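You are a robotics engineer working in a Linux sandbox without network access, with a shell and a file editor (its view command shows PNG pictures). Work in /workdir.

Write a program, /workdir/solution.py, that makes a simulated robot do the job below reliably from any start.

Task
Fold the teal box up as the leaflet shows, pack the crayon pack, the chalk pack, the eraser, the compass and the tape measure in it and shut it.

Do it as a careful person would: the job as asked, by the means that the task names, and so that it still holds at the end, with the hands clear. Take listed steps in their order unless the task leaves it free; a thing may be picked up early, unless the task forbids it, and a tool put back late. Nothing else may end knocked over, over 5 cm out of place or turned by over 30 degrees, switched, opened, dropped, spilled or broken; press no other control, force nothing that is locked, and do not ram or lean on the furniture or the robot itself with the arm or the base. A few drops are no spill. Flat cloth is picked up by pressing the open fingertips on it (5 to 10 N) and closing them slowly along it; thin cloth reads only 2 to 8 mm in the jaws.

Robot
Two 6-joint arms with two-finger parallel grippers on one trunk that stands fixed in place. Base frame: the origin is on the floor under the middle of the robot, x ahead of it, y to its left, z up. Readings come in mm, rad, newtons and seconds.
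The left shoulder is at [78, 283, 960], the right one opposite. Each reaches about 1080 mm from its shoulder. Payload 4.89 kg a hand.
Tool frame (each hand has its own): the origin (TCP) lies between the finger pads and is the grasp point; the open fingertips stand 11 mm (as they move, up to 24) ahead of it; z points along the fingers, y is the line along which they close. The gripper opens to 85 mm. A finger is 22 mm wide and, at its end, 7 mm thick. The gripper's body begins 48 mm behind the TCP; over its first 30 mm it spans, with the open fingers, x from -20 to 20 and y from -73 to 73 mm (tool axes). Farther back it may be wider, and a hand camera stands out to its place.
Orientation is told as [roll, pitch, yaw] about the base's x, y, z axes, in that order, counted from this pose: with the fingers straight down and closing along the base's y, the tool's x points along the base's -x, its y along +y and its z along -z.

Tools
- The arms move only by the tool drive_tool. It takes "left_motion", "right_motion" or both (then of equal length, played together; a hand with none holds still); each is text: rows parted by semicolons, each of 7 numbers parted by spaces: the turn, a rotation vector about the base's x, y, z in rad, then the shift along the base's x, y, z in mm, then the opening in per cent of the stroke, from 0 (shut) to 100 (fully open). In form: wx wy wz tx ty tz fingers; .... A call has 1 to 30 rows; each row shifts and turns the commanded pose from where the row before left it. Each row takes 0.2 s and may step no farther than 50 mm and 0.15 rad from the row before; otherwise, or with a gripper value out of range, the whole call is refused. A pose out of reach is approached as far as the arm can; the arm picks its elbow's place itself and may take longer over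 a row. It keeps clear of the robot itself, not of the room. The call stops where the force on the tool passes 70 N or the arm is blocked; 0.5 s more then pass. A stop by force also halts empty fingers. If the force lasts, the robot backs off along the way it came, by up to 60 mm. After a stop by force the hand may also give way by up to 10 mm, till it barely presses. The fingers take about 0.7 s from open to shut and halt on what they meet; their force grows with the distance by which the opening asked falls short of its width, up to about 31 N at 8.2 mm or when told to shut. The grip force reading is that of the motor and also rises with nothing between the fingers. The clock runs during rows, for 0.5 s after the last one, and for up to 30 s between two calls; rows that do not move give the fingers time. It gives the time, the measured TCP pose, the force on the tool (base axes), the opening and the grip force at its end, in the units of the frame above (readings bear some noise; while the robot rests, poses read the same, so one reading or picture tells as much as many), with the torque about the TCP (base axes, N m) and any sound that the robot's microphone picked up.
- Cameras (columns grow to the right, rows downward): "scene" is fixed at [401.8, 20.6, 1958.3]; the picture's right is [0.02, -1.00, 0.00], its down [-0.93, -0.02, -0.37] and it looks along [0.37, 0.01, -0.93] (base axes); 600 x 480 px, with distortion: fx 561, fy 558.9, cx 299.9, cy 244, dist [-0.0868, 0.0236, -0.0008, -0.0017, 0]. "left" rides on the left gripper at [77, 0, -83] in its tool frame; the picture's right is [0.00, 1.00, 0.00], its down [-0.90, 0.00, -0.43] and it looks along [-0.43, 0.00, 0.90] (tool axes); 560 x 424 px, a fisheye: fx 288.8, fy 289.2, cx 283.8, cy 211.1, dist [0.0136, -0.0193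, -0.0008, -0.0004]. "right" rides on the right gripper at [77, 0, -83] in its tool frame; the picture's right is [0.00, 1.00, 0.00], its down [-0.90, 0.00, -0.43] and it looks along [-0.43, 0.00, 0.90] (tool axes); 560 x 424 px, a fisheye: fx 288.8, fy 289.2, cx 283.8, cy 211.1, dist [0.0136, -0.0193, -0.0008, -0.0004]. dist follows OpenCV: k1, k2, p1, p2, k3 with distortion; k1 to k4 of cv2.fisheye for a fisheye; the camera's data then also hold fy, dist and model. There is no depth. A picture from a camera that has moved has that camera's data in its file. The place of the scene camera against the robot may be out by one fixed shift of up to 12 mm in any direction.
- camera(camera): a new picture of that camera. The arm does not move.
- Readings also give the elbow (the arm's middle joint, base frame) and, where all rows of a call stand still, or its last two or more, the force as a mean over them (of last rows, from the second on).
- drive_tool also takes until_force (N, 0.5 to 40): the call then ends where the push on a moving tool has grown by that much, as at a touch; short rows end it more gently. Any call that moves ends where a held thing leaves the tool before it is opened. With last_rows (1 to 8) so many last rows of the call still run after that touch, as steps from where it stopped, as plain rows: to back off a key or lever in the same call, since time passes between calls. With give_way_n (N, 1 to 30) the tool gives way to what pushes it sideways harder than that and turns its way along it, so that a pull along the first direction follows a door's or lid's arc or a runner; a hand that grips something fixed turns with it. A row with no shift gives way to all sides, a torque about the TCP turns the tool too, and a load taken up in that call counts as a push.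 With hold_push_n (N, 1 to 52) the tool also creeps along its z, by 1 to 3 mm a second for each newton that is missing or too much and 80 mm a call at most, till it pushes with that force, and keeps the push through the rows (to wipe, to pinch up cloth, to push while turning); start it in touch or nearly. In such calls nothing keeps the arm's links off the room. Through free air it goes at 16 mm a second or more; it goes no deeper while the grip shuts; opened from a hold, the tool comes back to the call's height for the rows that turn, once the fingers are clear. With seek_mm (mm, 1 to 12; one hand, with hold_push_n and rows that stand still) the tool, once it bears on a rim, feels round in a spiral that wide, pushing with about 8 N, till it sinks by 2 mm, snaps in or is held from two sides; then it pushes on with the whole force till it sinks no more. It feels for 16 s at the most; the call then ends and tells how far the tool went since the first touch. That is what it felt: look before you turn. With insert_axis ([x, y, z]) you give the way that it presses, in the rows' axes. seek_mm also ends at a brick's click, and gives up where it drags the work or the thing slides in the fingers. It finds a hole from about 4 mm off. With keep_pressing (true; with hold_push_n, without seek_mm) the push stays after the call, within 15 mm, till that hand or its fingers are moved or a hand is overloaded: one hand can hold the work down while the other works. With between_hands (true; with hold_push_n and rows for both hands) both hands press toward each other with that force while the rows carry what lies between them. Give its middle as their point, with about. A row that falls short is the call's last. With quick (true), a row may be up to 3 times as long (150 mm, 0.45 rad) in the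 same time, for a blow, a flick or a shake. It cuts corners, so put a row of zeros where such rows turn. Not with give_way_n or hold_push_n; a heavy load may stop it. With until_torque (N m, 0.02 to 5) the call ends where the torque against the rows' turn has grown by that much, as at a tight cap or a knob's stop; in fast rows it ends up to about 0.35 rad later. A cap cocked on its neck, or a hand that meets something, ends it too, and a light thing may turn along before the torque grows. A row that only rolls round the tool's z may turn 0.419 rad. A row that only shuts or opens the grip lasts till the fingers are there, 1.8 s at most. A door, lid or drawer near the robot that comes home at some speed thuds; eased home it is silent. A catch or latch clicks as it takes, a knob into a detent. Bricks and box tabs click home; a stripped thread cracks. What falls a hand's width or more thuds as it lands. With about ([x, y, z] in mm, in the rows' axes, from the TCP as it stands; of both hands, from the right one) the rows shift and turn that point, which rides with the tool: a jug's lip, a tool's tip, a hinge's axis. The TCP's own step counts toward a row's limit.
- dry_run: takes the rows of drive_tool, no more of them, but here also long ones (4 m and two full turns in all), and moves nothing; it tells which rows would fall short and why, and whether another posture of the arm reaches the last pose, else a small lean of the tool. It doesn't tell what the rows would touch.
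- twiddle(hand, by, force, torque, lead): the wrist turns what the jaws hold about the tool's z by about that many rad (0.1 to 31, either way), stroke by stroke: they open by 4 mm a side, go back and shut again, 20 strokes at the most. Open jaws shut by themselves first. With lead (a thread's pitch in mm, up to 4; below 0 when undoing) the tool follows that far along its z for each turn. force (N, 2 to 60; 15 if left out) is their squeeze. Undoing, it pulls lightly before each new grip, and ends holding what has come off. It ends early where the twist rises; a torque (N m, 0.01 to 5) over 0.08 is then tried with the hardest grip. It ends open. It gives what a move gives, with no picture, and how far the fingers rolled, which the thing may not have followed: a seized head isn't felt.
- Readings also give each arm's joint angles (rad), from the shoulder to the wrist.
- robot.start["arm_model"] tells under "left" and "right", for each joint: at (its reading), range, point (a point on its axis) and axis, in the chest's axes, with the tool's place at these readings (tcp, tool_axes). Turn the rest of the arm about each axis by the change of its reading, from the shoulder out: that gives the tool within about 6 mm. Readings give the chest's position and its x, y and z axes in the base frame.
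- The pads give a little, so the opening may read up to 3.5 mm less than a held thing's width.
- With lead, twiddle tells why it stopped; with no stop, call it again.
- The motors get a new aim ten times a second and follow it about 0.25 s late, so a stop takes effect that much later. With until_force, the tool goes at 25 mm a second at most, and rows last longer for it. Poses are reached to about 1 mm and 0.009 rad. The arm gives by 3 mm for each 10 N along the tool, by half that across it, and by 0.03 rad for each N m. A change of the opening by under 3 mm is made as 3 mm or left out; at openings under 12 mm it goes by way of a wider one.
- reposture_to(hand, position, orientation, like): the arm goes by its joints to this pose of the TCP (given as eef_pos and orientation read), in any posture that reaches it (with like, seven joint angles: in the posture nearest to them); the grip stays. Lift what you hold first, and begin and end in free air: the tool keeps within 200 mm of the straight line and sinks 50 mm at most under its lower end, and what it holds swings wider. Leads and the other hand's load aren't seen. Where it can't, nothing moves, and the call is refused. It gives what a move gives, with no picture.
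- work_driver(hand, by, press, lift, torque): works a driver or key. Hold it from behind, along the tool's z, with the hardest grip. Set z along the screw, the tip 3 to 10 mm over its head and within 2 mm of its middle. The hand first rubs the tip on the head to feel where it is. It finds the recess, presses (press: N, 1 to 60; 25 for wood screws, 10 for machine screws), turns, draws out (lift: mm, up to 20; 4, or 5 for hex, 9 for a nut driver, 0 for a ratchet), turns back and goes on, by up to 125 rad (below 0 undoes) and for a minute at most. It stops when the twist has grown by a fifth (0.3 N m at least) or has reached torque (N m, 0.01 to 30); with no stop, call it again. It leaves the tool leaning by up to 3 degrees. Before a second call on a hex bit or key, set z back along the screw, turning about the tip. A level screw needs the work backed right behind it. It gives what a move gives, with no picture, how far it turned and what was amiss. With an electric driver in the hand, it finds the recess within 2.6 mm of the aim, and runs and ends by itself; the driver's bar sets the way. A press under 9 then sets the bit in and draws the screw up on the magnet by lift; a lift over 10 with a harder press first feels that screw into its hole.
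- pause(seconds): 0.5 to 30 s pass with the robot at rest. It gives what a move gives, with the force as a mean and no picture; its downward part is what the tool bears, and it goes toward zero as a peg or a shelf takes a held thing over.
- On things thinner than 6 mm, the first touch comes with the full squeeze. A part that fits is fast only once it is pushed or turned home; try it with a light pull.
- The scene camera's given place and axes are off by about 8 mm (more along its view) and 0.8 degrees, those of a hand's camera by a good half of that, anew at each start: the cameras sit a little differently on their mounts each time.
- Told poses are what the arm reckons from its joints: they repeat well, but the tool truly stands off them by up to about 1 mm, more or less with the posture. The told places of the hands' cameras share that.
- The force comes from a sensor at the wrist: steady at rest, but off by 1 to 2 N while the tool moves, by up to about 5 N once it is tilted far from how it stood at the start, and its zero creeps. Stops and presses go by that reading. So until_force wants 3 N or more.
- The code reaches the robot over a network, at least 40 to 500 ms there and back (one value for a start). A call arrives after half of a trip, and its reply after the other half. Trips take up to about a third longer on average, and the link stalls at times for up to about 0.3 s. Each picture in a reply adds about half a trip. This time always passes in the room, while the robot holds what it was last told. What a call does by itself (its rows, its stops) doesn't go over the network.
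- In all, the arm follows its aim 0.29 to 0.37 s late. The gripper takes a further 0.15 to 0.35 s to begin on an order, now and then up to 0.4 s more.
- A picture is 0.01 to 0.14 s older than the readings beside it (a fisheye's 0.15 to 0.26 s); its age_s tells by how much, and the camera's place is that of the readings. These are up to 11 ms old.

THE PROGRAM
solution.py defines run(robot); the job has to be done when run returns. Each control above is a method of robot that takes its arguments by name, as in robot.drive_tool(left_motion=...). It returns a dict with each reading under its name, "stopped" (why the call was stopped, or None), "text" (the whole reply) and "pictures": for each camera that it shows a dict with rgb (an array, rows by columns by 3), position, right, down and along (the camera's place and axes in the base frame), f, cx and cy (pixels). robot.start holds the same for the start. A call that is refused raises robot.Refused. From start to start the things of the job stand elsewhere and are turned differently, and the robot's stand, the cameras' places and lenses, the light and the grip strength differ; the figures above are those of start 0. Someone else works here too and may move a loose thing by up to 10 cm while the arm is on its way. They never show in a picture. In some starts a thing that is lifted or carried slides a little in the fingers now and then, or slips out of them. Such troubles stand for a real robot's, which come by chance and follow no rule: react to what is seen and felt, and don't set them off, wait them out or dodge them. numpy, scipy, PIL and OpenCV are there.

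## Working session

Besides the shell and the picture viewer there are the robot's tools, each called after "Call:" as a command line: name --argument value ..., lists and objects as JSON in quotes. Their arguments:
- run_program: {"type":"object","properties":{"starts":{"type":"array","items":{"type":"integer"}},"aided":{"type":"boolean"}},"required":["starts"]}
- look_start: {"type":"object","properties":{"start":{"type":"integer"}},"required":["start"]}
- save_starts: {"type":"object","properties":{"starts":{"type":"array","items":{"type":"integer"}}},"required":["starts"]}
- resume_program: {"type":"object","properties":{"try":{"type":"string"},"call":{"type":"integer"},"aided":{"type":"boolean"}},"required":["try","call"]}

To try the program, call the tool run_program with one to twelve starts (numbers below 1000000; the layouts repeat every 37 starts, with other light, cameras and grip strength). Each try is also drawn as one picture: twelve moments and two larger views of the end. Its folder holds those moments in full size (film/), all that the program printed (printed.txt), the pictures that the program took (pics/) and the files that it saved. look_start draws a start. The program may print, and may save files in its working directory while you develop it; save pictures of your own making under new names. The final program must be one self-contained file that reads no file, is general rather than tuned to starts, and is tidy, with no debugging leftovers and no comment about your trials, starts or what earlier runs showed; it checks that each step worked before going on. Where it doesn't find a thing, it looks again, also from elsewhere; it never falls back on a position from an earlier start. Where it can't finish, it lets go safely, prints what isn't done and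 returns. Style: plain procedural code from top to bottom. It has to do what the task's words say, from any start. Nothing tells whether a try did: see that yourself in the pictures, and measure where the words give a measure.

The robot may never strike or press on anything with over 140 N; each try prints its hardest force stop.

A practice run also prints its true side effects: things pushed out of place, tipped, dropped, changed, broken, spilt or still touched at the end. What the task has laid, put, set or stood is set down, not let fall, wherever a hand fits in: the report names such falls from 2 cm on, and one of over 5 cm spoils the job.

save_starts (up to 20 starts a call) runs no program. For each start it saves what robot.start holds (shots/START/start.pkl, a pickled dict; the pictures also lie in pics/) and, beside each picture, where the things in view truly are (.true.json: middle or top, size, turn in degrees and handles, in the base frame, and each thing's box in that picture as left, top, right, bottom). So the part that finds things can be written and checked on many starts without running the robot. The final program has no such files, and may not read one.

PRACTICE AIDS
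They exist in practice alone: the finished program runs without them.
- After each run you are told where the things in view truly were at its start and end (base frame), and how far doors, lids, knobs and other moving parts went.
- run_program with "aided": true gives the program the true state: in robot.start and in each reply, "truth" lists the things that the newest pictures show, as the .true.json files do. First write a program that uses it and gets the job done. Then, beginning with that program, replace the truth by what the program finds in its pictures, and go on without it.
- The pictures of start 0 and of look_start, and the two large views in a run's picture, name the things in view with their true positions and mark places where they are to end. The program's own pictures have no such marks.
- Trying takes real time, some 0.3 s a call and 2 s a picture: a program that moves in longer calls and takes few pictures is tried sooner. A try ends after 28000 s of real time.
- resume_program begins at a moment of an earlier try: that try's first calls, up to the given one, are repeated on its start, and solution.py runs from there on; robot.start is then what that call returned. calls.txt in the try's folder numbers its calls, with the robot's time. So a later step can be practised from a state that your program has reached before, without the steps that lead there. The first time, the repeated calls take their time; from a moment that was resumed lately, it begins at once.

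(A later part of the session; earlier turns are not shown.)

```bash
cd /workdir; cat src/a_head.py src/d_move.py src/h_shut.py src/i_run.py; cat dev/b; cat dev/debug.py; cat dev/extra.py
```

```text
"""Fold the teal mailer box, pack five things into it and shut it.

Box frame (mm): origin on the table under the middle of the box's floor, u away from the
robot, v toward the lid, z up. Where the lid lies to the robot's right, the frame is a mirror
image and the hands swap their parts. Angles are in degrees; a fold angle is 0 when flat.
"""
import re
from types import SimpleNamespace

import cv2
import numpy as np
from scipy.spatial.transform import Rotation

TABLE = 740.0
U, V, Z = np.eye(3)
DOWN = np.diag([-1.0, 1.0, -1.0])
HANDS = ("left", "right")
SIDES = (("far", 1), ("near", -1))

# What the program knows as it goes: the last reply, the hands' aims, the box, the cameras.
S = SimpleNamespace()


class Trouble(Exception):
    """A step that could not be done."""


def sin(a):
    return np.sin(np.radians(a))


def cos(a):
    return np.cos(np.radians(a))


def turn(vector):
    return Rotation.from_rotvec(np.radians(vector)).as_matrix()


def wrap(a, period=360):
    return (a + period / 2) % period - period / 2


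# ---------------------------------------------------------------- moving

def pose(hand):
    """The hand's measured place and axes, corrected so that both arms agree."""
    offset = [S.mounts.get((hand, 6), 0), S.mounts.get((hand, 7), 0), 0]
    axes = Rotation.from_euler("xyz", S.reply[hand + "_orientation"]).as_matrix() @ DOWN
    return np.add(S.reply[hand + "_eef_pos"], offset), axes


def force(hand):
    """The force on the hand, in the box's axes."""
    return S.reply[hand + "_ft_force"] @ frame(S.box)[0]


def settle(hand):
    S.aim[hand] = (*pose(hand), S.aim[hand][2])


def other(hand):
    return HANDS[hand == "left"]


def shoulder(hand):
    """Where the arm's first axis stands."""
    return np.array([60, 420 if hand == "left" else -420, 960])


def heading(vector):
    return np.degrees(np.arctan2(vector[1], vector[0]))


def twist(hand, stop):
    """How far the wrist is turned at a waypoint."""
    return wrap(heading(-stop[1][:, 0]) - heading(stop[0] - shoulder(hand)))


def spare(hand, point, axes):
    """By how much the arm could stretch beyond this pose."""
    wrist = point - 242 * axes[:, 2] - shoulder(hand)
    out = np.hypot(*wrist[:2])
    slant = np.arctan2(axes[:2, 2] @ wrist[:2] / out, -axes[2, 2])
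    return 817 - np.hypot(np.sqrt(max(0, out ** 2 - 134 ** 2)) - 100 * np.cos(slant), wrist[2] - 100 * np.sin(slant))


def eased(hand, stop):
    """The waypoint, leaning about the fingertips toward the shoulder as far as the arm's length demands."""
    point, axes, width = stop
    end, hinge = point + 22 * axes[:, 2], np.cross(point - shoulder(hand), Z)
    for degrees in range(40):
        if spare(hand, point, axes) > (10 if degrees else 6):
            break
        axes = turn(hinge / np.linalg.norm(hinge)) @ axes
        point = end - 22 * axes[:, 2]
    return point, axes, width


def plan(ways, step):
    """For each hand, the rows that take it through its waypoints, and the aim after each row."""
    rows, last = {hand: [] for hand in ways}, dict(S.aim)
    for stops in zip(*[[eased(hand, stop) for stop in ways[hand]] for hand in ways]):
        legs = {hand: (stop[0] - last[hand][0], Rotation.from_matrix(stop[1] @ last[hand][1].T).as_rotvec(), stop[2])
                for hand, stop in zip(ways, stops)}
        count = 1 + int(max(max(np.linalg.norm(d) / step, np.linalg.norm(w) / 0.145) for d, w, _ in legs.values()))
        for hand, (shift, spin, width) in legs.items():
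            for _ in range(count):
                last[hand] = last[hand][0] + shift / count, turn(np.degrees(spin) / count) @ last[hand][1], width
                row = " ".join(f"{x:.5f}" for x in (*spin / count, *shift / count, width / 0.85))
                rows[hand].append((row, last[hand]))
    return rows


def move(ways, step=45, **options):
    """Take each hand through its waypoints (place, axes, opening). Tells why it stopped early, if it did."""
    for _ in range(60):
        rows = plan(ways, step)
        S.reply = S.robot.drive_tool(**{hand + "_motion": ";".join(row for row, _ in rows[hand][:30]) for hand in ways},
                                     **options)
        text, stopped = S.reply["text"], S.reply["stopped"]
        S.clicks += text.count("click")
        early = re.search(r"(?:stopped in|as the arm can:) row (\d+)", text)
        for hand in ways:
            done = int(early[1]) if early else min(30, len(rows[hand]))
            S.aim[hand] = rows[hand][done - 1][1]
            if early or stopped or "hold_push_n" in options:
                settle(hand)
        if stopped and not ("left the tool" in stopped or "as was asked" in stopped):
            raise Trouble(stopped)
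        if stopped and (S.carrying or options):
            return stopped
        ways = {hand: [stop for _, stop in rows[hand][done - bool(stopped):]] for hand in ways}
        if not any(ways.values()):
            return None
    raise Trouble("an arm does not get where it should")


def go(hand, *stops, **options):
    return move({hand: stops}, **options)


def wait(seconds):
    if seconds >= 0.5:
        S.reply = S.robot.pause(seconds=seconds)


def lean(hand, own=0, away=0, yaw=0):
    """Tool axes in the box frame, the wrist leaning to the hand's own side and away from the robot."""
    return turn([own if hand == S.front else -own, away, 0]) @ turn(Z * yaw) @ DOWN


def ahead(width):
    """How far the fingertips stand ahead of the TCP at an opening."""
    return np.interp(width, [0, 20, 40, 60, 85], [24.5, 24, 22, 18.5, 11])


def tip(point, axes, width=0, pad=0, q=None):
    """The waypoint that puts the fingertips at a point of the box (or of q); with pad, that pad's tip."""
    q = q or S.box
    rot, origin = frame(q)
    return origin + rot @ (point - axes @ (0, pad * width / 2, ahead(width))), rot @ axes * (1, q["mirror"], 1), width


def touch(point, axes, *ways, q=None):
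    """The waypoint at which the shut fingertips reach just up to a point, along each of the given ways."""
    return tip(point - sum(n * (11 * abs(n @ axes[:, 0]) + 6 * abs(n @ axes[:, 1])) for n in ways), axes, q=q)


def shifted(stop, by, width=None):
    return stop[0] + frame(S.box)[0] @ by, stop[1], stop[2] if width is None else width


def raised(stop, height=110):
    return shifted(stop, Z * max(0, TABLE + height - stop[0][2]))


def backed(stop, by):
    return stop[0] - stop[1][:, 2] * by, *stop[1:]


def travel(hand, stop, height, step=45):
    """Go up and across to above a waypoint, turning the wrist the way round that it can."""
    start, end = raised(shifted(S.aim[hand], Z * 20), height), raised(stop, height)
    spin = np.diff([twist(hand, p) + heading(p[0] - shoulder(hand)) for p in (start, end)])[0]
    middle = (start[0] + end[0]) / 2, turn(Z * spin / 2) @ start[1], end[2]
    go(hand, shifted(S.aim[hand], Z * 20), start, middle, end, end, step=step)


def feel_down(stops):
    """Lower hands to their waypoints, slowly from the height at which a loose thing could be in the way."""
    low = max(TABLE + 28 - backed(stop, -ahead(stop[2]))[0][2] for stop in stops.values())
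    if low > 0:
        move({hand: [shifted(stop, Z * low)] * 2 for hand, stop in stops.items()})
        if move({hand: [stop] for hand, stop in stops.items()}, until_force=12):
            raise Trouble("something lies in the way")


def enter(hand, first, *stops, height=110):
    """Go up, across at that height and down to the first waypoint; once there, on through the others."""
    go(hand, raised(S.aim[hand], height), raised(first, height))
    feel_down({hand: first})
    go(hand, *[first] * (4 if stops else 1), *stops)


def press(hand, push):
    """Press straight down with that force, till the hand is moved again."""
    for _ in range(3):
        go(hand, *[S.aim[hand]] * 6, hold_push_n=push, keep_pressing=True, insert_axis=[0, 0, -1])
        if force(hand)[2] > 0.7 * push:
            S.holder = hand
            return
    raise Trouble("the box could not be held down")


def hold(hand, point, push, own=30):
    """Pin the box to the table with the shut fingers, till the hand is moved again."""
    axes = lean(hand, own)
    enter(hand, touch(point + Z * 2, axes, -Z), height=max(110, point[2] + 70))
    press(hand, push)


def let_go(hand, height=130):
    S.holder = None
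    go(hand, shifted(S.aim[hand], Z * 25), shifted(S.aim[hand], Z * 45))
    settle(hand)
    go(hand, raised(S.aim[hand], height))


def aside(hand, height=200):
    """Take a hand out of the other's way."""
    enter(hand, tip((-60, 360 if hand == S.back else -260, height), lean(hand, 10)), height=height)


def park(*hands):
    """Take these hands, or both, well out of the way and out of the scene camera's view."""
    homes = {hand: np.array([400, shoulder(hand)[1], 1000]) for hand in hands or HANDS}
    ways = {hand: [raised(S.aim[hand], 240), (home, DOWN, 0)]
            for hand, home in homes.items() if np.linalg.norm(S.aim[hand][0] - home) > 5}
    if ways:
        move(ways)


# ---------------------------------------------------------------- shutting

# The ways in which the lid can come to rest: flat, lifted, sprung back, and shut or caught on the way.
LID_RESTS = [{"back wall": wall, "lid": lid, "flap": flap} for wall, lid, flap in (
    (range(0, 10, 3), range(-6, 7, 3), range(24, 70, 5)), (range(12, 38, 3), range(-12, 13, 3), range(24, 70, 5)),
    (range(38, 62, 3), range(34, 62, 3), range(30, 76, 5)), (range(82, 94, 3), range(62, 80, 3), range(20, 96, 5)),
    (range(84, 94, 3), range(82, 100, 3), range(82, 94, 5)))]


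def on_lid(wall, lid, along, off=0):
    """The point that far along the lid and off its outer face, with the back wall and lid at these angles."""
    a = wall + lid
    return np.array([0, 75 + 48 * cos(wall) + along * cos(a) + off * sin(a),
                     1.5 + 48 * sin(wall) + along * sin(a) - off * cos(a)])


def push_lid(wall, lid, along=125):
    a = wall + lid
    return touch(on_lid(wall, lid, along, 1.5), lean(S.back, 35), Z * cos(a) - V * sin(a))


def fold_back_wall():
    """Lift the lid by its flap till the back wall's crease has taken."""
    def grip(a, width):
        own = 35 - 0.85 * a
        return tip(on_lid(a, 0, 143) + 18 * (V * sin(own) + Z * cos(own)), lean(S.back, own), width)

    for _ in range(3):
        start = grip(0, 30)
        enter(S.back, backed(start, 60), start, start, *[grip(0, 0)] * 4)
        go(S.back, *[grip(a, 0) for a in (10, 20, 35, 50, 70)])
        wait(2)
        go(S.back, *[grip(a, 0) for a in (60, 50, 42)])
        go(S.back, *[shifted(S.aim[S.back], Z * 0, width) for width in (8, 17, 25, 34, 42, 51, 51)])
        go(S.back, shifted(S.aim[S.back], Z * 60))
        look(S.back, 120, *LID_RESTS[:2], height=230)
        if S.box["back wall"] + S.box["lid"] > 15:
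            return
    raise Trouble("the back wall could not be lifted")


def straddle(lid, width=85, back=0):
    """The back hand's waypoint with one finger behind the back wall and the other on the lid."""
    rear, crease = np.array([0, 77.8 + back, 38]), on_lid(88, lid, 0, 1.5)
    along = V * cos(88 + lid) + Z * sin(88 + lid)
    foot = (rear - crease) @ along
    front = crease + along * (foot + np.sqrt(foot ** 2 - np.sum((rear - crease) ** 2) + 85 ** 2))
    own = np.degrees(np.arctan2(front[2] - rear[2], rear[1] - front[1]))
    return tip(front, lean(S.back, own), width, -1)


def tuck(radius, angle):
    """The front hand's waypoint with its fingertips that far round and from the lid's crease."""
    axes = lean(S.front, 38)
    return tip(np.array([0, 77 + radius * cos(angle), 49.5 + radius * sin(angle)]) - axes[:, 1] * 6.5, axes)


def is_shut():
    return S.box["back wall"] + S.box["lid"] > 175


def bring_lid_over():
    """Push the lid up and over, till one finger stands behind the back wall and the other on the lid."""
    if S.box["back wall"] + S.box["lid"] <= 15:
        look(S.back, 180)
        fold_back_wall()
    wall, lid = S.box["back wall"], S.box["lid"]
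    if lid > 25:
        # A lid that has been bent before gives too easily to raise the back wall: that takes both fingers.
        enter(S.back, *[shifted(straddle(52), V * gap) for gap in (150, 110, 80, 60, 45, 30, 20, 10)], height=230)
    else:
        under = push_lid(wall - 8, lid)
        enter(S.back, shifted(under, V * 95), under, height=230)
        go(S.back, *[push_lid(a, lid * (88 - a) / (88 - wall)) for a in np.linspace(wall, 88, 7)],
           *[push_lid(90, b, along) for b, along in ((15, 125), (30, 115), (42, 105), (50, 100))])
        go(S.back, *[straddle(48, width, 5) for width in (0, 17, 34, 51, 68, 85, 85)])
    go(S.back, straddle(52, back=1))


def tuck_in():
    """With the hand that held the box, curl the flap and guide it in while the other brings the lid down."""
    S.holder = None
    go(S.front, *[shifted(S.aim[S.front], (0, -2, 25))] * 2, shifted(S.aim[S.front], (0, -70, 66)))
    settle(S.front)
    go(S.front, tip((0, -130, 170), lean(S.front, 38)), tuck(178, 138))
    way = [(55, 172, 148), (56, 162, 153), (57, 150, 156), (58, 142, 158), (59, 135, 159), (67, 135, 167),
           (75, 135, 175), (81, 135, 175.5)]
    move({S.front: [tuck(r, a) for _, r, a in way for _ in range(3)],
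          S.back: [straddle(b) for b, _, _ in way for _ in range(3)]})
    go(S.front, shifted(S.aim[S.front], (0, -15, 5)), tip((0, -90, 120), lean(S.front, 38)))


def shut_lid():
    if is_shut():
        return
    park(S.back)
    if S.box["back wall"] < 75:
        hold(S.front, np.array([0, -70, 53]), 35, 42)
        bring_lid_over()
        tuck_in()
    axes = lean(S.front, 30)
    go(S.front, tip((0, -50, 110), axes), tip((0, -50, 85), axes))
    go(S.front, tip((0, -52, 51), axes), until_force=18)
    go(S.back, shifted(S.aim[S.back], (0, 8, 10)), shifted(S.aim[S.back], (0, 68, 90)))
    go(S.front, shifted(S.aim[S.front], Z * 12), shifted(S.aim[S.front], (0, -60, 110)))
    aside(S.back)
    look(S.front, -60, *LID_RESTS[2:])
    if not is_shut():
        raise Trouble("the lid is not shut")


# ---------------------------------------------------------------- the job

def lay_out():
    find_blank()
    S.work = choose_place()
    square_up()


def any_angle(*folds):
    return [dict.fromkeys(folds, range(-32, 116, 4))]


# Each step, the ways that the box may be folded after it has gone wrong, and the v from which to look at that.
STEPS = [("finding the box and sliding it into reach", lay_out, [], 0),
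         ("folding the sides", fold_sides, any_angle("far side", "near side"), -20),
         ("folding the ears", fold_all_ears, any_angle(*[name for name in PANELS if name.endswith(" ear")]), -20),
         ("rolling the front wall over", fold_front, any_angle("front wall", "wall top", "inner wall"), -90),
         ("folding the lid's wings and flap", fold_wings_and_flap, any_angle("far wing", "near wing", "flap"), 270),
         ("packing", pack_all, [], 0),
         ("shutting the lid", shut_lid, LID_RESTS, -60)]


def withdraw():
    """Set down what is held, let go and take the hands away; the one that holds the box down goes last."""
    S.carrying = False
    for hand in sorted(HANDS, key=lambda hand: hand == S.holder):
        try:
            settle(hand)
            point, axes, asked = S.aim[hand]
            opening = S.reply[hand + "_opening"]
            if asked == 0 and opening > 12:
                go(hand, (np.append(point[:2], TABLE + 15), axes, 0), until_force=5)
            if asked == 0 and opening > 1.5:
                go(hand, *[(*S.aim[hand][:2], min(85, opening + 12))] * 3)
            if hand == S.holder:
                let_go(hand)
            go(hand, *[backed(S.aim[hand], 40)] * 3, step=8)
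            settle(hand)
            park(hand)
        except (Trouble, S.robot.Refused) as why:
            print(f"The {hand} hand did not come away freely: {why}.")
    S.holder = None


def regroup(step, cases, v):
    """After a step has gone wrong, see how things stand and make room for another try."""
    if step is not lay_out:
        take_stock()
        look(S.front if v < 50 else S.back, v, *cases, height=240)
        if step not in (pack_all, shut_lid):
            clear_away()


def begin(robot):
    S.robot, S.reply, S.mounts, S.clicks, S.carrying, S.holder = robot, robot.start, {}, 0, False, None
    S.box, S.things, S.laid = place("box", 0, 0), dict.fromkeys(THINGS), set()
    S.aim = {hand: (*pose(hand), 85) for hand in HANDS}


def manage(title, step, cases, v):
    """Do a step, in up to three tries. Tells whether it is done."""
    for attempt in range(3):
        try:
            if attempt:
                regroup(step, cases, v)
            step()
            return True
        except (Trouble, S.robot.Refused) as why:
            print(f"Trouble in {title}: {why}.")
            withdraw()
    return False


def run(robot):
    begin(robot)
    for number, step in enumerate(STEPS):
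        if not manage(*step):
            print("Not done:", "; ".join(title for title, *_ in STEPS[number:]))
            return
    park()
    print("The box is folded, packed and shut.")
#!/bin/bash
# b [final | LAST [RESUME pickle]]
cd /workdir; cat src/[a-y]_*.py > solution.py
if [ "$1" != final ]; then cat dev/debug.py >> solution.py; echo "LAST=${1:-9}; RESUME='${2:+/workdir/runs/$2}'" >> solution.py; [ -f dev/extra.py ] && cat dev/extra.py >> solution.py; fi
python3 -m pyflakes solution.py 2>/dev/null | grep -v redefinition; python3 -c "import runpy; runpy.run_path('solution.py')"


# ================= practice-only logging =================
import pickle, sys, traceback, builtins, os
np.set_printoptions(precision=1, suppress=True, linewidth=220)
TN={'far side':'right side','near side':'left side','far front ear':'right front ear','near front ear':'left front ear','far back ear':'right back ear','near back ear':'left back ear','far wing':'right lid wing','near wing':'left lid wing','flap':'lid flap'}
SH={'far side':'Fs','near side':'Ns','far front ear':'Ffe','near front ear':'Nfe','far back ear':'Fbe','near back ear':'Nbe','far wing':'Fw','near wing':'Nw','flap':'flap','front wall':'fw','wall top':'top','inner wall':'in','back wall':'bw','lid':'lid'}
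LEFT=False
DB=SimpleNamespace(calls=0,now={},clock=0,piccall=0)
def log(*a):
    with open('log.txt','a') as f: builtins.print(*a,file=f)
def print(*a):
    log('PRINT',*a); builtins.print(*a)
def tname(n):
    if S.box.get('mirror',1)<0: n=n.replace('far','X').replace('near','far').replace('X','near')
    return 'teal box '+TN.get(n,n)
def tangles():
    return ' '.join(f"{s}={DB.now[tname(n)]['now']:.0f}" for n,s in SH.items() if tname(n) in DB.now and 'now' in DB.now[tname(n)] and abs(DB.now[tname(n)]['now'])>.5)
def tbox():
    b=DB.now.get('teal box inside') 
    if not b or 'floor' not in S.box: return ''
    e=(np.array(b['top'][:2])-[S.box['x'],S.box['y']])@frame(S.box)[0][:2,:2]
    return f"d({e[0]:.1f},{e[1]:.1f},{wrap(b['yaw']-S.box['yaw'],180):.1f})"+(f"t{b['tilt']}" if b.get('tilt') else '')
class Proxy:
    def __init__(s,r): s.r=r; s.start=r.start; s.Refused=r.Refused; s.upd(r.start)
    def upd(s,r):
        t=r.get('truth'); DB.clock=r.get('clock',DB.clock)
        if t: DB.now={x['name']:x for x in (t['things'] if isinstance(t,dict) else t)}
    def __getattr__(s,n):
        def call(**kw):
            r=getattr(s.r,n)(**kw); DB.calls+=1; s.upd(r)
            if n=='camera': DB.piccall=DB.calls
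            if n=='drive_tool':
                t=' '.join(l for l in r['text'].split('\n') if not l.startswith(('left_','right_','chest','clock','left joints','right joints')))
                DB.text=re.sub(r'stops so far: [^N]*N','',t).replace('the force on the tool changed by as much as was asked','UF').split('; the commanded pose')[0][:150]
                if 'reach' in t or (r['stopped'] and 'UF' not in DB.text and ('left the' not in t or LEFT)): log('  !!',caller(),DB.text)
            return r
        return call
def caller():
    fs=[f for f in traceback.extract_stack() if f.filename.endswith('solution.py') and f.name not in ('move','go','call','caller','enter','run','<module>','look','view','_w','<lambda>','raised')]
    return f'{fs[-1].name}:{fs[-1].lineno}' if fs else ''
_move=move; TRACE=(); SPLIT=True; PICS=()
def move(ways,step=45,**kw):
    n=len(next(iter(ways.values()))); traced=caller().split(':')[0] in TRACE
    if traced and n>1 and not kw and SPLIT:
        for i in range(n):
            if i and all(np.allclose(w[i][0],w[i-1][0]) and np.allclose(w[i][1],w[i-1][1]) and w[i][2]==w[i-1][2] for w in ways.values()): continue
            r=move({h:w[i:i+1] for h,w in ways.items()},step)
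            if r: return r
        return
    try: return _move(ways,step,**kw)
    finally:
        rot,o=frame(S.box)
        if traced:
            for c in PICS: S.robot.camera(camera=c)
        log(f" m{DB.calls} {DB.clock:.0f}s {caller()}",*[f"{h[0]}{(pose(h)[0]-o)@rot} F{force(h)} o{S.reply[h+'_opening']}" for h in ways],*[f"{h[0]}F{force(h)}o{S.reply[h+'_opening']}" for h in HANDS if traced and h not in ways],tangles(),tbox(),DB.text if 'reach' not in DB.text else '')
_fit_box=fit_box
def fit_box(pic,q,doubts):
    r=_fit_box(pic,q,doubts); pickle.dump((q,doubts,r,S.mounts,DB.now,(pic['position'],pic['age_s'])),open(f'fit_{DB.piccall:03d}.pkl','wb'))
    if r is None: log(f'LOOK {DB.piccall} failed')
    return r
_look=look
def look(*a,**k):
    pic=_look(*a,**k); q=S.box; pickle.dump(({k:v for k,v in vars(S).items() if k not in('robot','reply')},DB.calls),open(f'look{DB.calls}.pkl','wb'))
    log(f"LOOK {DB.piccall} {DB.clock:.0f}s {caller()} ({q['x']:.0f},{q['y']:.0f},{q['yaw']:.1f})",tbox(),*[f"{s}={q[n]:.0f}"+(f"/{DB.now[tname(n)]['now']:.0f}" if tname(n) in DB.now and abs(DB.now[tname(n)]['now']-q[n])>1.5 else '') for n,s in SH.items() if q[n]!=0])
    return pic
def restore(robot,path):
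    robot=Proxy(robot); begin(robot); st,DB.calls=pickle.load(open('/workdir/runs/'+path,'rb')); vars(S).update(st); S.reply=robot.start
def state(): return {k:v for k,v in vars(S).items() if k not in('robot','reply')}
def tthing(q):
    t=DB.now.get(q['name'])
    if not t: return ''
    R,o=frame(q); c=o+R[:,2]*size(q)[2]/2; e=np.array(t['centre'])-c
    return f"err({e[0]:.1f},{e[1]:.1f},{e[2]:.1f},{0 if is_round(q) else wrap(t['yaw']-q['yaw'],180):.0f}) T{t.get('tilt')}"
def sthing(q):
    if not q: return 'None'
    R,o=frame(S.box); u,v,z=(frame(q)[1]-o)@R
    return f"{q['name'][:6]}({u:.0f},{v:.0f},{z:.0f} y{q['yaw']:.0f} t{tilt(q):.0f} l{q['lie']})"
_withdraw=withdraw
def withdraw():
    log('WITHDRAW',[l.strip() for l in traceback.format_exc().split('\n') if 'line' in l][-4:]); snap('scene'); _withdraw()
def run(robot):
    robot=Proxy(robot); begin(robot); first=0
    if RESUME:
        st,DB.calls=pickle.load(open(RESUME,'rb')); first=int(RESUME[-5]); vars(S).update(st); S.reply=robot.start
    for i,step in enumerate(STEPS):
        if i<first or i>LAST: continue
        pickle.dump((state(),DB.calls),open(f'stage{i}.pkl','wb'))
        log(f'STAGE {i} call {DB.calls} {DB.clock:.0f}s',step[0])
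        if not manage(*step): print('Not done',step[0]); return
        if i==0: log('THINGS',{n:(q and (round(q['x']),round(q['y']),round(q['score'],2))) for n,q in S.things.items()},'work',S.work['x'],S.work['y'],np.array(list(S.mounts.values())))
    log(f'END call {DB.calls} {DB.clock:.0f}s',tangles()); park()
_sightings=sightings
def sightings(pic,guess,reach):
    qs=_sightings(pic,guess,reach)
    if pic['camera']!='scene' and (reach>20 or not qs or qs[0]['score']<.35): log(f"FIND {DB.piccall} {DB.clock:.0f}s r{reach} {guess['name']}",*[f"{sthing(q)} s{q['score']:.2f} {tthing(q)} |" for q in qs])
    return qs
_measure=measure
def measure(pics,guess):
    q=_measure(pics,guess)
    pickle.dump(([{k:v for k,v in p.items() if k not in('like','chroma','hidden')} for p in pics],guess,q,state(),DB.now),open(f'meas_{DB.piccall:03d}.pkl','wb'))
    log(f"MEAS {DB.piccall}",sthing(q),q and tthing(q),q and [agreement(p,q) for p in pics]); return q
_choose_way=choose_way
def choose_way(q,goal):
    w=_choose_way(q,goal); log('WAY',w and (w[0],np.array(w[2]),f"e{ease(w[0],w[1],w[2],obstacles(q['name'])):.1f} tw{twist(w[0],holding(w[1],w[2])):.0f}")); return w
_put=put
def put(hand,q,grip,goal):
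    e=ease(hand,goal,grip,obstacles(q['name'])); r=_put(hand,q,grip,goal); log('PUT',sthing(goal),f'e{e:.1f}',r,'o',S.reply[hand+'_opening']); return r
_check_box=check_box
def check_box(hand):
    r=_check_box(hand); log('CHECK',*[sthing(S.things[n])+tthing(S.things[n]) for n in r]); return r
def seed(): return int(abs(S.robot.start['left_eef_pos'][0]+S.robot.start['right_eef_pos'][1])*10)
DB.dropped=set(); DB.faults=set()
_put2=put
def put(hand,q,grip,goal):
    rng=np.random.default_rng(seed()+len(q['name'])*1000+ord(q['name'][1]))
    if q['name'] in DB.dropped or not inside(goal) or rng.random()<.35: return _put2(hand,q,grip,goal)
    DB.dropped.add(q['name'])
    if rng.random()<.5:
        d=rng.uniform(-8,8,2); log('OFFSET',q['name'],d)
        r=_put2(hand,q,grip,dict(goal,x=goal['x']+d[0],y=goal['y']+d[1],yaw=goal['yaw']+rng.uniform(-5,5)))
        if r: S.things[q['name']]=goal
        return r
    point,axes,width=holding(goal,grip); hang=max(holding(p,grip)[0][2]-body(p)[:,2].min() for p in (q,goal))
    h=skyline(S.aim[hand][0],point,q['name'])+hang+20
    a=raised(S.aim[hand],h); b=raised((point,axes,0),h); rot,o=frame(S.box); va,vb=((a[0]-o)@rot)[1],((b[0]-o)@rot)[1]
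    vd=rng.uniform(vb-10,min(va,110)) if va>vb else rng.uniform(max(va,-90),vb+10)
    t=(vd-va)/(vb-va); w=Rotation.from_matrix(b[1]@a[1].T).as_rotvec()
    at=lambda t,wd:(a[0]+t*(b[0]-a[0]),turn(np.degrees(w)*t)@a[1],wd)
    lead=45/abs(vb-va)
    if rng.random()<.5: go(hand,a,at(max(0,t-lead),0),at(min(1,t+lead),width+12),step=30)
    else: go(hand,a,at(t,0),step=30); go(hand,*[at(t,width+8)]*3)
    go(hand,*[(*S.aim[hand][:2],width+12)]*2); go(hand,*[(*S.aim[hand][:2],0)]*3)
    log('DROP',q['name'],f'vd {vd:.0f} h {h:.0f}'); S.things[q['name']]=place(q['name'],*pose(hand)[0][:2]); return False
_make_room=make_room
def make_room(q):
    log('ROOM for',sthing(q)); r=_make_room(q); log('ROOM',r); return r
```

```bash
cd /workdir; cat src/b_shapes.py src/c_see.py src/e_look.py
```

```text
# ---------------------------------------------------------------- shapes

def slab(outline, low, high, cuts="", bare=False):
    """A convex slab as half-spaces, with points along its rims. Edges marked x are cuts without colour."""
    a = np.array(outline, float)
    step = np.roll(a, -1, 0) - a
    length = np.linalg.norm(step, axis=1)
    along = step / length[:, None]
    out = along[:, ::-1] * (1, -1)
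    out *= np.sign(((a - a.mean(0)) * out).sum(1))[:, None]
    planes, painted = np.zeros((18, 4)), np.full(18, not bare)
    planes[:2] = (0, 0, 1, high), (0, 0, -1, -low)
    planes[2:len(a) + 2, :2], planes[2:len(a) + 2, 3] = out, (out * a).sum(1)
    for i, mark in enumerate(cuts):
        painted[i + 2] = mark != "x"
        planes[i + 2, 3] += mark != "x"
    rim = [(*(a[i] + step[i] * (k + 0.5) / n), z, *along[i], 0)
           for i, n in enumerate(np.ceil(length / 9).astype(int)) for k in range(n) for z in (low, high)]
    return SimpleNamespace(planes=planes, painted=painted, rim=np.array(rim), outline=a)


def band(half0, v0, half1, v1):
    return [(-half0, v0), (half0, v0), (half1, v1), (-half1, v1)]


def disc(radius):
    return [(radius * cos(a), radius * sin(a)) for a in np.arange(0, 360, 22.5)]


def make_blank():
    """The panels of the box: name -> (shape, parent, a point of its crease, the way it sticks out)."""
    def panel(outline, cuts, parent=None, u=0, v=0, out=U):
        return slab(outline, 0, 3, cuts), parent, np.array([u, v, 1.5]), out

    panels = {
        "floor": panel(band(101.3, -78.2, 101.3, 75), "----"),
        "front wall": panel(band(102, -78.2, 102, -126.2), "-x-x", "floor", 0, -78.2, -V),
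        "wall top": panel(band(99, -126.2, 99, -133), "-x-x", "front wall", 0, -126.2, -V),
        "inner wall": panel(band(98.8, -133, 96, -178.2), "-xxx", "wall top", 0, -133, -V),
        "back wall": panel(band(101, 75, 101, 123), "-x-x", "floor", 0, 75, V),
        "lid": panel(band(97, 123, 97, 266), "----", "back wall", 0, 123, V),
        "label": (slab(band(87, 131, 87, 255), -0.2, 0.1, bare=True), "lid", Z, U),
        "flap": panel(band(92.3, 266, 81, 306.5), "-xxx", "lid", 0, 266, V)}
    for end, s in SIDES:
        side = np.array([(101.3, -75), (149.7, -75), (149.7, 71.5), (101.3, 71.5)]) * (s, 1)
        front = np.array([(106, -75), (147.7, -75), (147.7, -114), (138, -133.7), (106, -133.7)]) * (s, 1)
        back = np.array([(106, 71.5), (147.7, 71.5), (147.7, 107), (138, 127.2), (106, 127.2)]) * (s, 1)
        wing = np.array([(97, 260), (97, 129.5), (112, 136.5), (125.5, 152), (137.2, 175), (137.2, 244.5)]) * (s, 1)
        tab = np.array([(38, -178), (74, -178), (74, -181), (38, -181)]) * (s, 1)
        slot = np.array([(38.2, -73.5), (74.2, -73.5), (74.2, -68.5), (38.2, -68.5)]) * (s, 1)
        panels[end + " slot"] = slab(slot, 2.9, 3.1, bare=True), "floor", Z, U
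        panels[end + " tab"] = panel(tab, "-xxx", "inner wall", 0, -178, -V)
        panels[end + " side"] = panel(side, "-x--", "floor", s * 101.3, 0, s * U)
        panels[end + " front ear"] = panel(front, "-xxxx", end + " side", 0, -75, -V)
        panels[end + " back ear"] = panel(back, "-xxxx", end + " side", 0, 71.5, V)
        panels[end + " wing"] = panel(wing, "-xxxxx", "lid", s * 97, 0, s * U)
    return panels


PANELS = make_blank()


def block(length, width, height, tint):
    """A block lying flat, and standing on its long side."""
    return [((length, w, h), slab(band(length / 2, -w / 2, length / 2, w / 2), h - 0.5, h), tint)
            for w, h in ((width, height), (height, width))]


def roundel(diameter, height):
    """A yellow disc lying flat, and standing on its rim."""
    return [((diameter, diameter, height), slab(disc(diameter / 2 + 0.3), 15, 16), "yellow"),
            ((diameter, height, diameter), slab(band(22, -height / 2, 22, height / 2), 38, 39), "yellow")]


# The things to pack, and each way that they can lie: size, the part that the cameras go by, its colour.
THINGS = {
    "crayon pack": block(90, 46, 18, "orange"),
    "chalk pack": block(84, 36, 20, "white"),
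    "eraser": block(56, 26, 17, "pink"),
    "compass": [((48, 48, 17), slab(disc(21.3), 16, 17), "white"), *roundel(48, 17)],
    "tape measure": roundel(50, 19)}

WOOD = np.array([180, 140, 100], np.float32)


def place(name, x, y, yaw=0.0, z=0.0, lie=0):
    """The pose of the box or a thing: where the middle of its underside is, and how it is turned."""
    return dict(name=name, x=x, y=y, z=z, yaw=yaw, pitch=0.0, roll=0.0, mirror=1, lie=lie)


def frame(q):
    """The axes and the origin of a pose."""
    axes = Rotation.from_euler("ZYX", [q["yaw"], q["pitch"], q["roll"]], degrees=True).as_matrix()
    return axes * (1, q["mirror"], 1), np.array([q["x"], q["y"], TABLE + q["z"]])


def size(q):
    return THINGS[q["name"]][q["lie"]][0]


def is_round(q):
    return q["name"] in THINGS and size(q)[0] == size(q)[1]


def colour(q):
    return THINGS[q["name"]][q["lie"]][2] if q["name"] in THINGS else "teal"


def apart(a, b):
    return np.hypot(a["x"] - b["x"], a["y"] - b["y"])


def tilt(q):
    return np.hypot(q["pitch"], q["roll"])


def body(q):
    """Points all over the underside and the top of a thing."""
    length, width, height = size(q)
    flat = [(a * length / 8, b * width / 4) for a in range(-4, 5) for b in range(-2, 3)]
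    if is_round(q):
        flat = [*disc(length / 2), *disc(length / 4)[::4]]
    rot, origin = frame(q)
    return np.array([(x, y, z) for z in (0, height) for x, y in flat]) @ rot.T + origin


def bodies(but=None):
    return np.vstack([np.zeros((0, 3)), *(body(q) for name, q in S.things.items() if q and name != but)])


def gap(q, points):
    """How far a thing that lies level keeps from the points."""
    rot, origin = frame(q)
    x, y, _ = abs((points - origin) @ rot).T
    length, width, _ = size(q)
    return (np.hypot(x, y) - length / 2 if is_round(q) else np.maximum(x - length / 2, y - width / 2)).min(initial=99)


def parts(q):
    """The slabs of the box or thing, each with its turn and shift in the base frame."""
    base = frame(q)
    if q["name"] in THINGS:
        return [(THINGS[q["name"]][q["lie"]][1], *base)]
    placed = {}
    for name, (shape, parent, crease, out) in PANELS.items():
        rot, shift = placed[parent][1:] if parent else base
        fold = turn(np.array([out[1], -out[0], 0]) * q.get(name, 0))
        placed[name] = shape, rot @ fold, shift + rot @ (crease - fold @ crease)
    return list(placed.values())


def cast(q, origin, points):
    """For the rays from origin through points: how far they get, and whether they meet colour."""
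    placed = parts(q)
    count = max(len(shape.outline) for shape, _, _ in placed) + 2
    normals = np.array([shape.planes[:count, :3] @ rot.T for shape, rot, _ in placed])
    spans = np.array([shape.planes[:count, 3] - n @ (origin - shift) for (shape, _, shift), n in zip(placed, normals)])
    rays = points - origin
    rays /= np.linalg.norm(rays, axis=1, keepdims=True)
    rates = (rays @ normals.reshape(-1, 3).T).reshape(len(rays), *spans.shape)
    with np.errstate(divide="ignore", invalid="ignore"):
        times = spans / rates
    entries = np.where(rates < 0, times, -np.inf)
    depth = entries.max(2)
    depth[(depth > np.where(rates > 0, times, np.inf).min(2)) | (depth < 0)] = np.inf
    first = depth.argmin(1)
    face = entries[np.arange(len(rays)), first].argmax(1)
    depth = depth.min(1)
    return depth, np.array([shape.painted for shape, _, _ in placed])[first, face] & np.isfinite(depth)


# ---------------------------------------------------------------- seeing

def eye(pic, q):
    """Place and axes of a picture's camera, with the correction of its mount that q or S holds."""
    mount = np.array([q.get((pic["camera"], i), S.mounts.get((pic["camera"], i), 0.0)) for i in range(8)])
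    axes = np.array([pic["right"], pic["down"], pic["along"]], float)
    return pic["position"] + mount[:3] @ axes + (*mount[6:], 0), turn(mount[3:6]) @ axes


def project(pic, q, points):
    origin, axes = eye(pic, q)
    x, y, z = np.moveaxis((points - origin) @ axes.T, -1, 0)
    k = pic["dist"]
    if pic["model"] == "fisheye":
        r = np.hypot(x, y) + 1e-9
        t = np.arctan2(r, z)
        scale = t * np.polyval([k[3], k[2], k[1], k[0], 1], t * t) / r
        a, b = x * scale, y * scale
    else:
        x, y = x / z, y / z
        r = x * x + y * y
        scale = np.polyval([k[4], k[1], k[0], 1], r)
        a = x * scale + 2 * k[2] * x * y + k[3] * (r + 2 * x * x)
        b = y * scale + 2 * k[3] * x * y + k[2] * (r + 2 * y * y)
    return np.stack([pic["cx"] + pic["f"] * a, pic["cy"] + pic["fy"] * b], -1)


def sample(image, pixels, outside=0):
    pixels = pixels.astype(np.float32)
    return cv2.remap(image, pixels[..., 0], pixels[..., 1], cv2.INTER_LINEAR, borderValue=float(outside))


def ramp(value, low, high):
    return np.clip((value - low) / (high - low), 0, 1).astype(np.float32)


def prepare(pic, camera):
    """Add to a picture how much each pixel looks like each colour, and where the grippers hide things."""
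    rgb = cv2.GaussianBlur(pic["rgb"].astype(np.float32), (0, 0), 0.7)
    hue = -np.diff(np.log(rgb + 6), axis=2)
    wood = rgb[(np.linalg.norm(hue + np.diff(np.log(WOOD)), axis=2) < 0.17) & (rgb[..., 0] > 70)]
    if len(wood) > 4000:
        rgb *= WOOD / np.median(wood, 0)
    red, green, blue = np.moveaxis(rgb, -1, 0)
    teal = ramp((green - red) / (green + red + 12), 0.04, 0.34) * (blue > 0.7 * green - 3)
    rg, gb = np.log((red + 6) / (green + 6)), np.log((green + 6) / (blue + 6))
    like = {"orange": ramp(rg, 0.36, 0.52) * ramp(gb, 0.2, 0.4),
            "pink": ramp(rg - gb, 0.08, 0.3) * ramp(gb, 0.45, 0.3),
            "yellow": ramp(gb - 1.3 * rg, 0.2, 0.45) * ramp(gb, 0.35, 0.6),
            "white": ramp(rg, -0.6, -0.25) * ramp(rg + gb, 0.44, 0.2) * ramp(rg - gb, 0.35, 0.2) * ramp(green, 90, 150)}
    for tint in like.values():
        # Only a thing's top counts: its flanks are darker.
        tint *= ramp(red / np.maximum(70, cv2.dilate(red * tint, np.ones((15, 15)))), 0.35, 0.85)
    like["teal"] = teal
    dark = ((rgb.max(2) < 42) & (teal < 0.4)).astype(np.uint8)
    hidden = cv2.dilate(cv2.morphologyEx(dark, cv2.MORPH_OPEN, np.ones((7, 7))), np.ones((9, 9)))
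    return dict(pic, camera=camera, like=like, chroma=(green + blue) / 2 - red, hidden=hidden)


def search(pic, q, reach, yaws):
    """Where, within reach of q and at one of the yaws, its silhouette matches best: (score, pose)."""
    cell, half, height = (2, 60, size(q)[2] - 4) if q["name"] in THINGS else (5, 330, 3)

    def grid(span):
        x, y = np.meshgrid(*[np.arange(-(span // cell), span // cell + 1) * cell] * 2, indexing="ij")
        return np.stack([q["x"] + x, q["y"] + y, np.full(x.shape, TABLE + q["z"] + height)], -1)

    def silhouette(of, points):
        return cast(of, eye(pic, q)[0], points.reshape(-1, 3))[1].reshape(points.shape[:2]).astype(np.float32)

    area, patch = grid(half + reach), grid(half)
    seen = sample(pic["like"][colour(q)], project(pic, q, area), q["name"] in THINGS)
    for twin in S.things.values():
        if twin and twin["name"] != q["name"] and colour(q) in [tint for _, _, tint in THINGS[twin["name"]]]:
            seen[cv2.dilate(silhouette(twin, area), np.ones((7, 7))) > 0] = 0
    best = -1, q
    for yaw in yaws:
        mask = silhouette(dict(q, yaw=yaw), patch)
        ring = cv2.dilate(mask, np.ones((13, 13))) - cv2.dilate(mask, np.ones((5, 5)))
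        scores = cv2.matchTemplate(seen, mask / mask.sum() - 2 * ring / ring.sum(), cv2.TM_CCORR)
        i, j = (np.array(np.unravel_index(scores.argmax(), scores.shape)) - len(scores) // 2) * cell
        if scores.max() > best[0]:
            best = float(scores.max()), dict(q, x=q["x"] + i, y=q["y"] + j, yaw=yaw)
    return best


def rim_points(q, shift=0):
    return np.vstack([(shape.rim[:, :3] + shift * shape.rim[:, 3:]) @ rot.T + at for shape, rot, at in parts(q)])


def outline(pic, q):
    """The rim points at which the picture should show the colour end, and the way out of it."""
    origin, points = eye(pic, q)[0], rim_points(q)
    rays = points - origin
    dist = np.linalg.norm(rays, axis=1)
    across = np.cross(rays, rim_points(q, 1) - points)
    across /= np.linalg.norm(across, axis=1, keepdims=True) + 1e-9
    wide = across * (1.4 * dist / pic["f"])[:, None]
    depth, met = cast(q, origin, np.vstack([points - wide, points - across / 8, points + across / 8, points + wide]))
    depth, met = depth.reshape(4, -1), met.reshape(4, -1)
    sign = met[1].astype(int) - met[2]
    pixels = project(pic, q, points)
    keep = (sign != 0) & (met[0] == met[1]) & (met[2] == met[3]) & (abs(depth[1:3].min(0) - dist) < 5)
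    keep &= sample(pic["hidden"], pixels[None], 1)[0] == 0
    tangent = project(pic, q, rim_points(q, 1)) - pixels
    out = tangent[:, ::-1] * (1, -1) / (np.linalg.norm(tangent, axis=1, keepdims=True) + 1e-9)
    out *= np.sign(((project(pic, q, points + across * sign[:, None]) - pixels) * out).sum(1))[:, None]
    return np.flatnonzero(keep), pixels[keep], out[keep]


def edges(pic, q, pixels, out, reach):
    """How many pixels outward the colour really ends at each of these points; nan where it doesn't."""
    if not len(pixels):
        return np.zeros(0)
    offsets = np.arange(-reach - 3, reach + 3.1, 0.5)
    lines = pixels[:, None] + out[:, None] * offsets[:, None]
    like = sample(pic["like"][colour(q)], lines)
    fall = (like[:, :-6] - like[:, 6:])[:, 3:-3] * (sample(pic["hidden"], lines, 1)[:, 6:-6] == 0)
    at = (fall * (1 - 0.4 * abs(offsets[6:-6]) / reach)).argmax(1)
    rows = np.arange(len(at))[:, None]
    sharp = sample(pic["chroma"], lines) if colour(q) == "teal" else like
    near = at[:, None] + 6 + np.arange(-4, 5)
    slope = np.maximum(sharp[rows, near - 1] - sharp[rows, near + 1], 0) ** 2 + 1e-9
    return np.where(fall[rows[:, 0], at] > 0.35, (slope * offsets[near]).sum(1) / slope.sum(1), np.nan)


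def agreement(pic, q, reach=2):
    """How many of the outline's points the picture bears out, and how many it should."""
    index, pixels, out = outline(pic, q)
    return int((abs(edges(pic, q, pixels, out, reach)) <= reach).sum()), len(index)


def fit(pics, q, spread, reaches=(12, 7, 4, 3, 2)):
    """Adjust the entries of q named in spread, each about that unsure, till the outline meets the edges."""
    names, sigma = list(spread), np.array(list(spread.values()), float)
    prior, q = np.array([q[n] for n in names], float), dict(q)
    for reach in reaches:
        errors, slopes = [], []
        for pic in pics:
            index, pixels, out = outline(pic, q)
            offset = edges(pic, q, pixels, out, reach)
            ok = np.isfinite(offset)
            moved = [{**q, n: q[n] + 0.05} for n in names]
            shifts = [project(pic, m, rim_points(m)[index[ok]]) - pixels[ok] for m in moved]
            slopes.append(np.array([(s * out[ok]).sum(1) / 0.05 for s in shifts]).T)
            errors.append(offset[ok])
        errors, slopes = np.concatenate(errors), np.vstack(slopes)
        pull, change = (prior - [q[n] for n in names]) / sigma ** 2, np.zeros(len(names))
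        for scale in (reach, reach / 2, reach / 4, reach / 4):
            weighted = slopes.T / (1 + ((errors - slopes @ change) / scale) ** 2) ** 2
            change = np.linalg.solve(weighted @ slopes + np.diag(sigma ** -2), weighted @ errors + pull)
        q.update({n: q[n] + c for n, c in zip(names, change)})
    return q


# ---------------------------------------------------------------- looking

def snap(camera):
    return prepare(S.robot.camera(camera=camera)["pictures"][camera], camera)


def view(hand, stop, height=0):
    """A picture from a waypoint in free air."""
    go(hand, raised(S.aim[hand], height), raised(stop, height), stop, stop)
    if np.linalg.norm(pose(hand)[0] - stop[0]) > 1.2:
        settle(hand)
    return snap(hand)


def merit(pic, q):
    found, expected = agreement(pic, q, 3)
    return 1.5 * found - 0.5 * expected


def fit_box(pic, q, doubts):
    """The box as a picture shows it, or None. doubts: for some folds, the angles that they may have."""
    spread = {"x": 8, "y": 8, "yaw": 2, **{name: 3 for name in PANELS if q[name] != 0}, **dict.fromkeys(doubts, 8)}
    if doubts:
        q = {**q, **{name: np.mean(span) for name, span in doubts.items() if not span[0] <= q[name] <= span[-1]}}
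        q = fit([pic], q, {"x": 8, "y": 8, "yaw": 2}, (10, 5, 3))
    for _ in range(1 + (len(doubts) > 1)):
        for name, angles in doubts.items():
            q = max(({**q, name: float(angle)} for angle in angles), key=lambda guess: merit(pic, guess))
    q = fit([pic], q, spread, (5, 4, 3, 2) if doubts else (12, 7, 4, 3, 2))
    found, expected = agreement(pic, q)
    return q if found > max(40, 0.6 * expected) else None


def look(hand, v, *cases, height=110):
    """Measure where the box is and how it is folded, from above the given v; look further if it has moved.

    Each case is one way that the box may be folded, given as the doubts of fit_box.
    """
    def best(start):
        starts = [dict(start, y=start["y"] + dy) for dy in ((0, -18, 18) if len(cases) > 2 else (0,))]
        fits = [fit_box(pic, q, doubts) for q in starts for doubts in cases or [{}]]
        return max(filter(None, fits), key=lambda q: merit(pic, q), default=None)

    for u, dv, z in ((-15, 0, 215), (-50, 30 if hand == S.back else -30, 260)):
        pic = view(hand, tip((u, v + dv, z), lean(hand, 10, -5)), height)
        q = best(S.box) or best(search(pic, S.box, 130, S.box["yaw"] + np.arange(-30, 31, 4))[1])
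        if q:
            S.box = q
            return pic
    raise Trouble("the box is not to be seen as it should be")


def unsure(q, **spread):
    """The spread for fitting a thing; a round thing's yaw does not show."""
    return {"x": 8, "y": 8, **spread, **({} if is_round(q) else {"yaw": 10})}


def sightings(pic, guess, reach):
    """For each way that a thing can lie, where a picture may show it within reach of the guess; the best first."""
    finds = []
    for lie in range(len(THINGS[guess["name"]])):
        q = dict(guess, lie=lie, pitch=0.0, roll=0.0)
        score, q = search(pic, q, reach, [0] if is_round(q) else range(0, 180, 10))
        if score > 0.1:
            q = fit([pic], q, unsure(q), (4, 2) if pic["camera"] == "scene" else (9, 5, 3))
            finds.append(dict(q, score=score * 0.8 ** lie))
    return sorted(finds, key=lambda q: -q["score"])


def find_thing(pic, guess, reach):
    return next((q for q in sightings(pic, guess, reach) if q["score"] > 0.2), None)


def measure(pics, guess):
    """The full pose of a thing, which may lean on something, from pictures of it; None if they do not agree."""
    def share(q):
        found, expected = np.sum([agreement(pic, q) for pic in pics], 0)
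        return found / (expected + 4)

    finds = []
    for lie in range(len(THINGS[guess["name"]])):
        for roll, pitch in ((0, 0), (25, 0), (-25, 0), (0, 20), (0, -20)):
            q = dict(guess, lie=lie, roll=roll, pitch=pitch, z=guess["z"] + (abs(roll) + abs(pitch)) / 2.5)
            yaws = range(0, 180, 15) if is_round(guess) and not is_round(q) else [q["yaw"]]
            q = fit(pics, search(pics[0], q, 16, yaws)[1], unsure(q, z=12), (20, 10))
            finds.append(fit(pics, q, unsure(q, z=10, pitch=12, roll=12), (10, 6, 4, 3)))
    q = max(finds, key=share)
    under = frame(q)[1]
    ground = 3.0 * np.isfinite(cast(S.box, under + (1, 2, 300), under[None])[0][0])
    level = fit(pics, dict(q, z=ground, pitch=0.0, roll=0.0), unsure(q), (6, 4, 3))
    if (tilt(q) < 8 and abs(q["z"] - ground) < 4.5) or share(level) > share(q) - 0.03:
        q = level
    return q if share(q) > 0.5 else None


def survey(pic, name):
    """Look for a thing all over the part of the table that the arms reach; far from the box it is less likely."""
    finds = [find_thing(pic, place(name, 790, y), 240) for y in (-460, 0, 460)]
    return max(filter(None, finds), key=lambda q: q["score"] - max(0, apart(q, S.box) - 580) / 600, default=None)


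def find_blank():
    """Find the flat box, and by it learn how the cameras really sit."""
    S.mounts = {}
    for _ in range(3):
        park()
        scene = snap("scene")
        score, q = search(scene, {**place("box", 800, 0), **dict.fromkeys(PANELS, 0.0)}, 320, range(0, 360, 6))
        if score > 0.6:
            break
    else:
        raise Trouble("the flat box was not found")
    q = fit([scene], q, {"x": 20, "y": 20, "yaw": 5}, (6, 4, 2))
    q["mirror"] = 1 if abs(wrap(q["yaw"])) < 90 else -1
    q["yaw"] = wrap(q["yaw"], 180)
    S.back, S.front = HANDS[::q["mirror"]]
    S.box = dict(q, x=min(q["x"], 770), yaw=0.0)
    pics = []
    for hand, v, side in ((S.front, -60, -1), (S.back, 150, 1)):
        for point, axes in (((-15, v, 215), lean(hand, 10, -5)), ((-10, v + 50, 150), lean(hand, 0, -5, -80)),
                            ((-10, v, 110), lean(hand, 10, -5)), ((-10, v - 50, 150), lean(hand, 0, -5, 80))):
            pics.append(view(hand, tip(point, axes)))
        aside(hand)
    q = search(pics[0], q, 130, q["yaw"] + np.arange(-30, 31, 3))[1]
    spread = {(hand, i): s for hand in HANDS for i, s in enumerate([4, 4, 5, 0.4, 0.4, 0.4, 1.5, 1.5])}
    q = fit(pics, {**q, **dict.fromkeys(spread, 0.0)}, {**spread, "x": 20, "y": 20, "yaw": 5}, (16, 12, 8, 5, 3, 2, 2))
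    if any(found < 0.6 * expected for found, expected in (agreement(pic, q) for pic in pics)):
        raise Trouble("the hands' pictures of the flat box do not agree")
    S.mounts = {key: q.pop(key) for key in spread}
    S.box = q
    seen = search(scene, q, 60, [q["yaw"]])[1]
    S.mounts.update({("scene", 6): q["x"] - seen["x"], ("scene", 7): q["y"] - seen["y"]})
    spread = {("scene", i): s for i, s in enumerate([6, 6, 12, 0.5, 0.5, 0.8])}
    seen = fit([scene], {**q, **dict.fromkeys(spread, 0.0)}, spread, (6, 4, 2))
    S.mounts.update({key: seen[key] for key in spread})
    for name in THINGS:
        S.things[name] = survey(scene, name)
    places = np.array([(each["x"], each["y"]) for each in (q, *S.things.values()) if each])
    S.stretch = places.min(0), places.max(0)
    for hand in HANDS:
        settle(hand)
```

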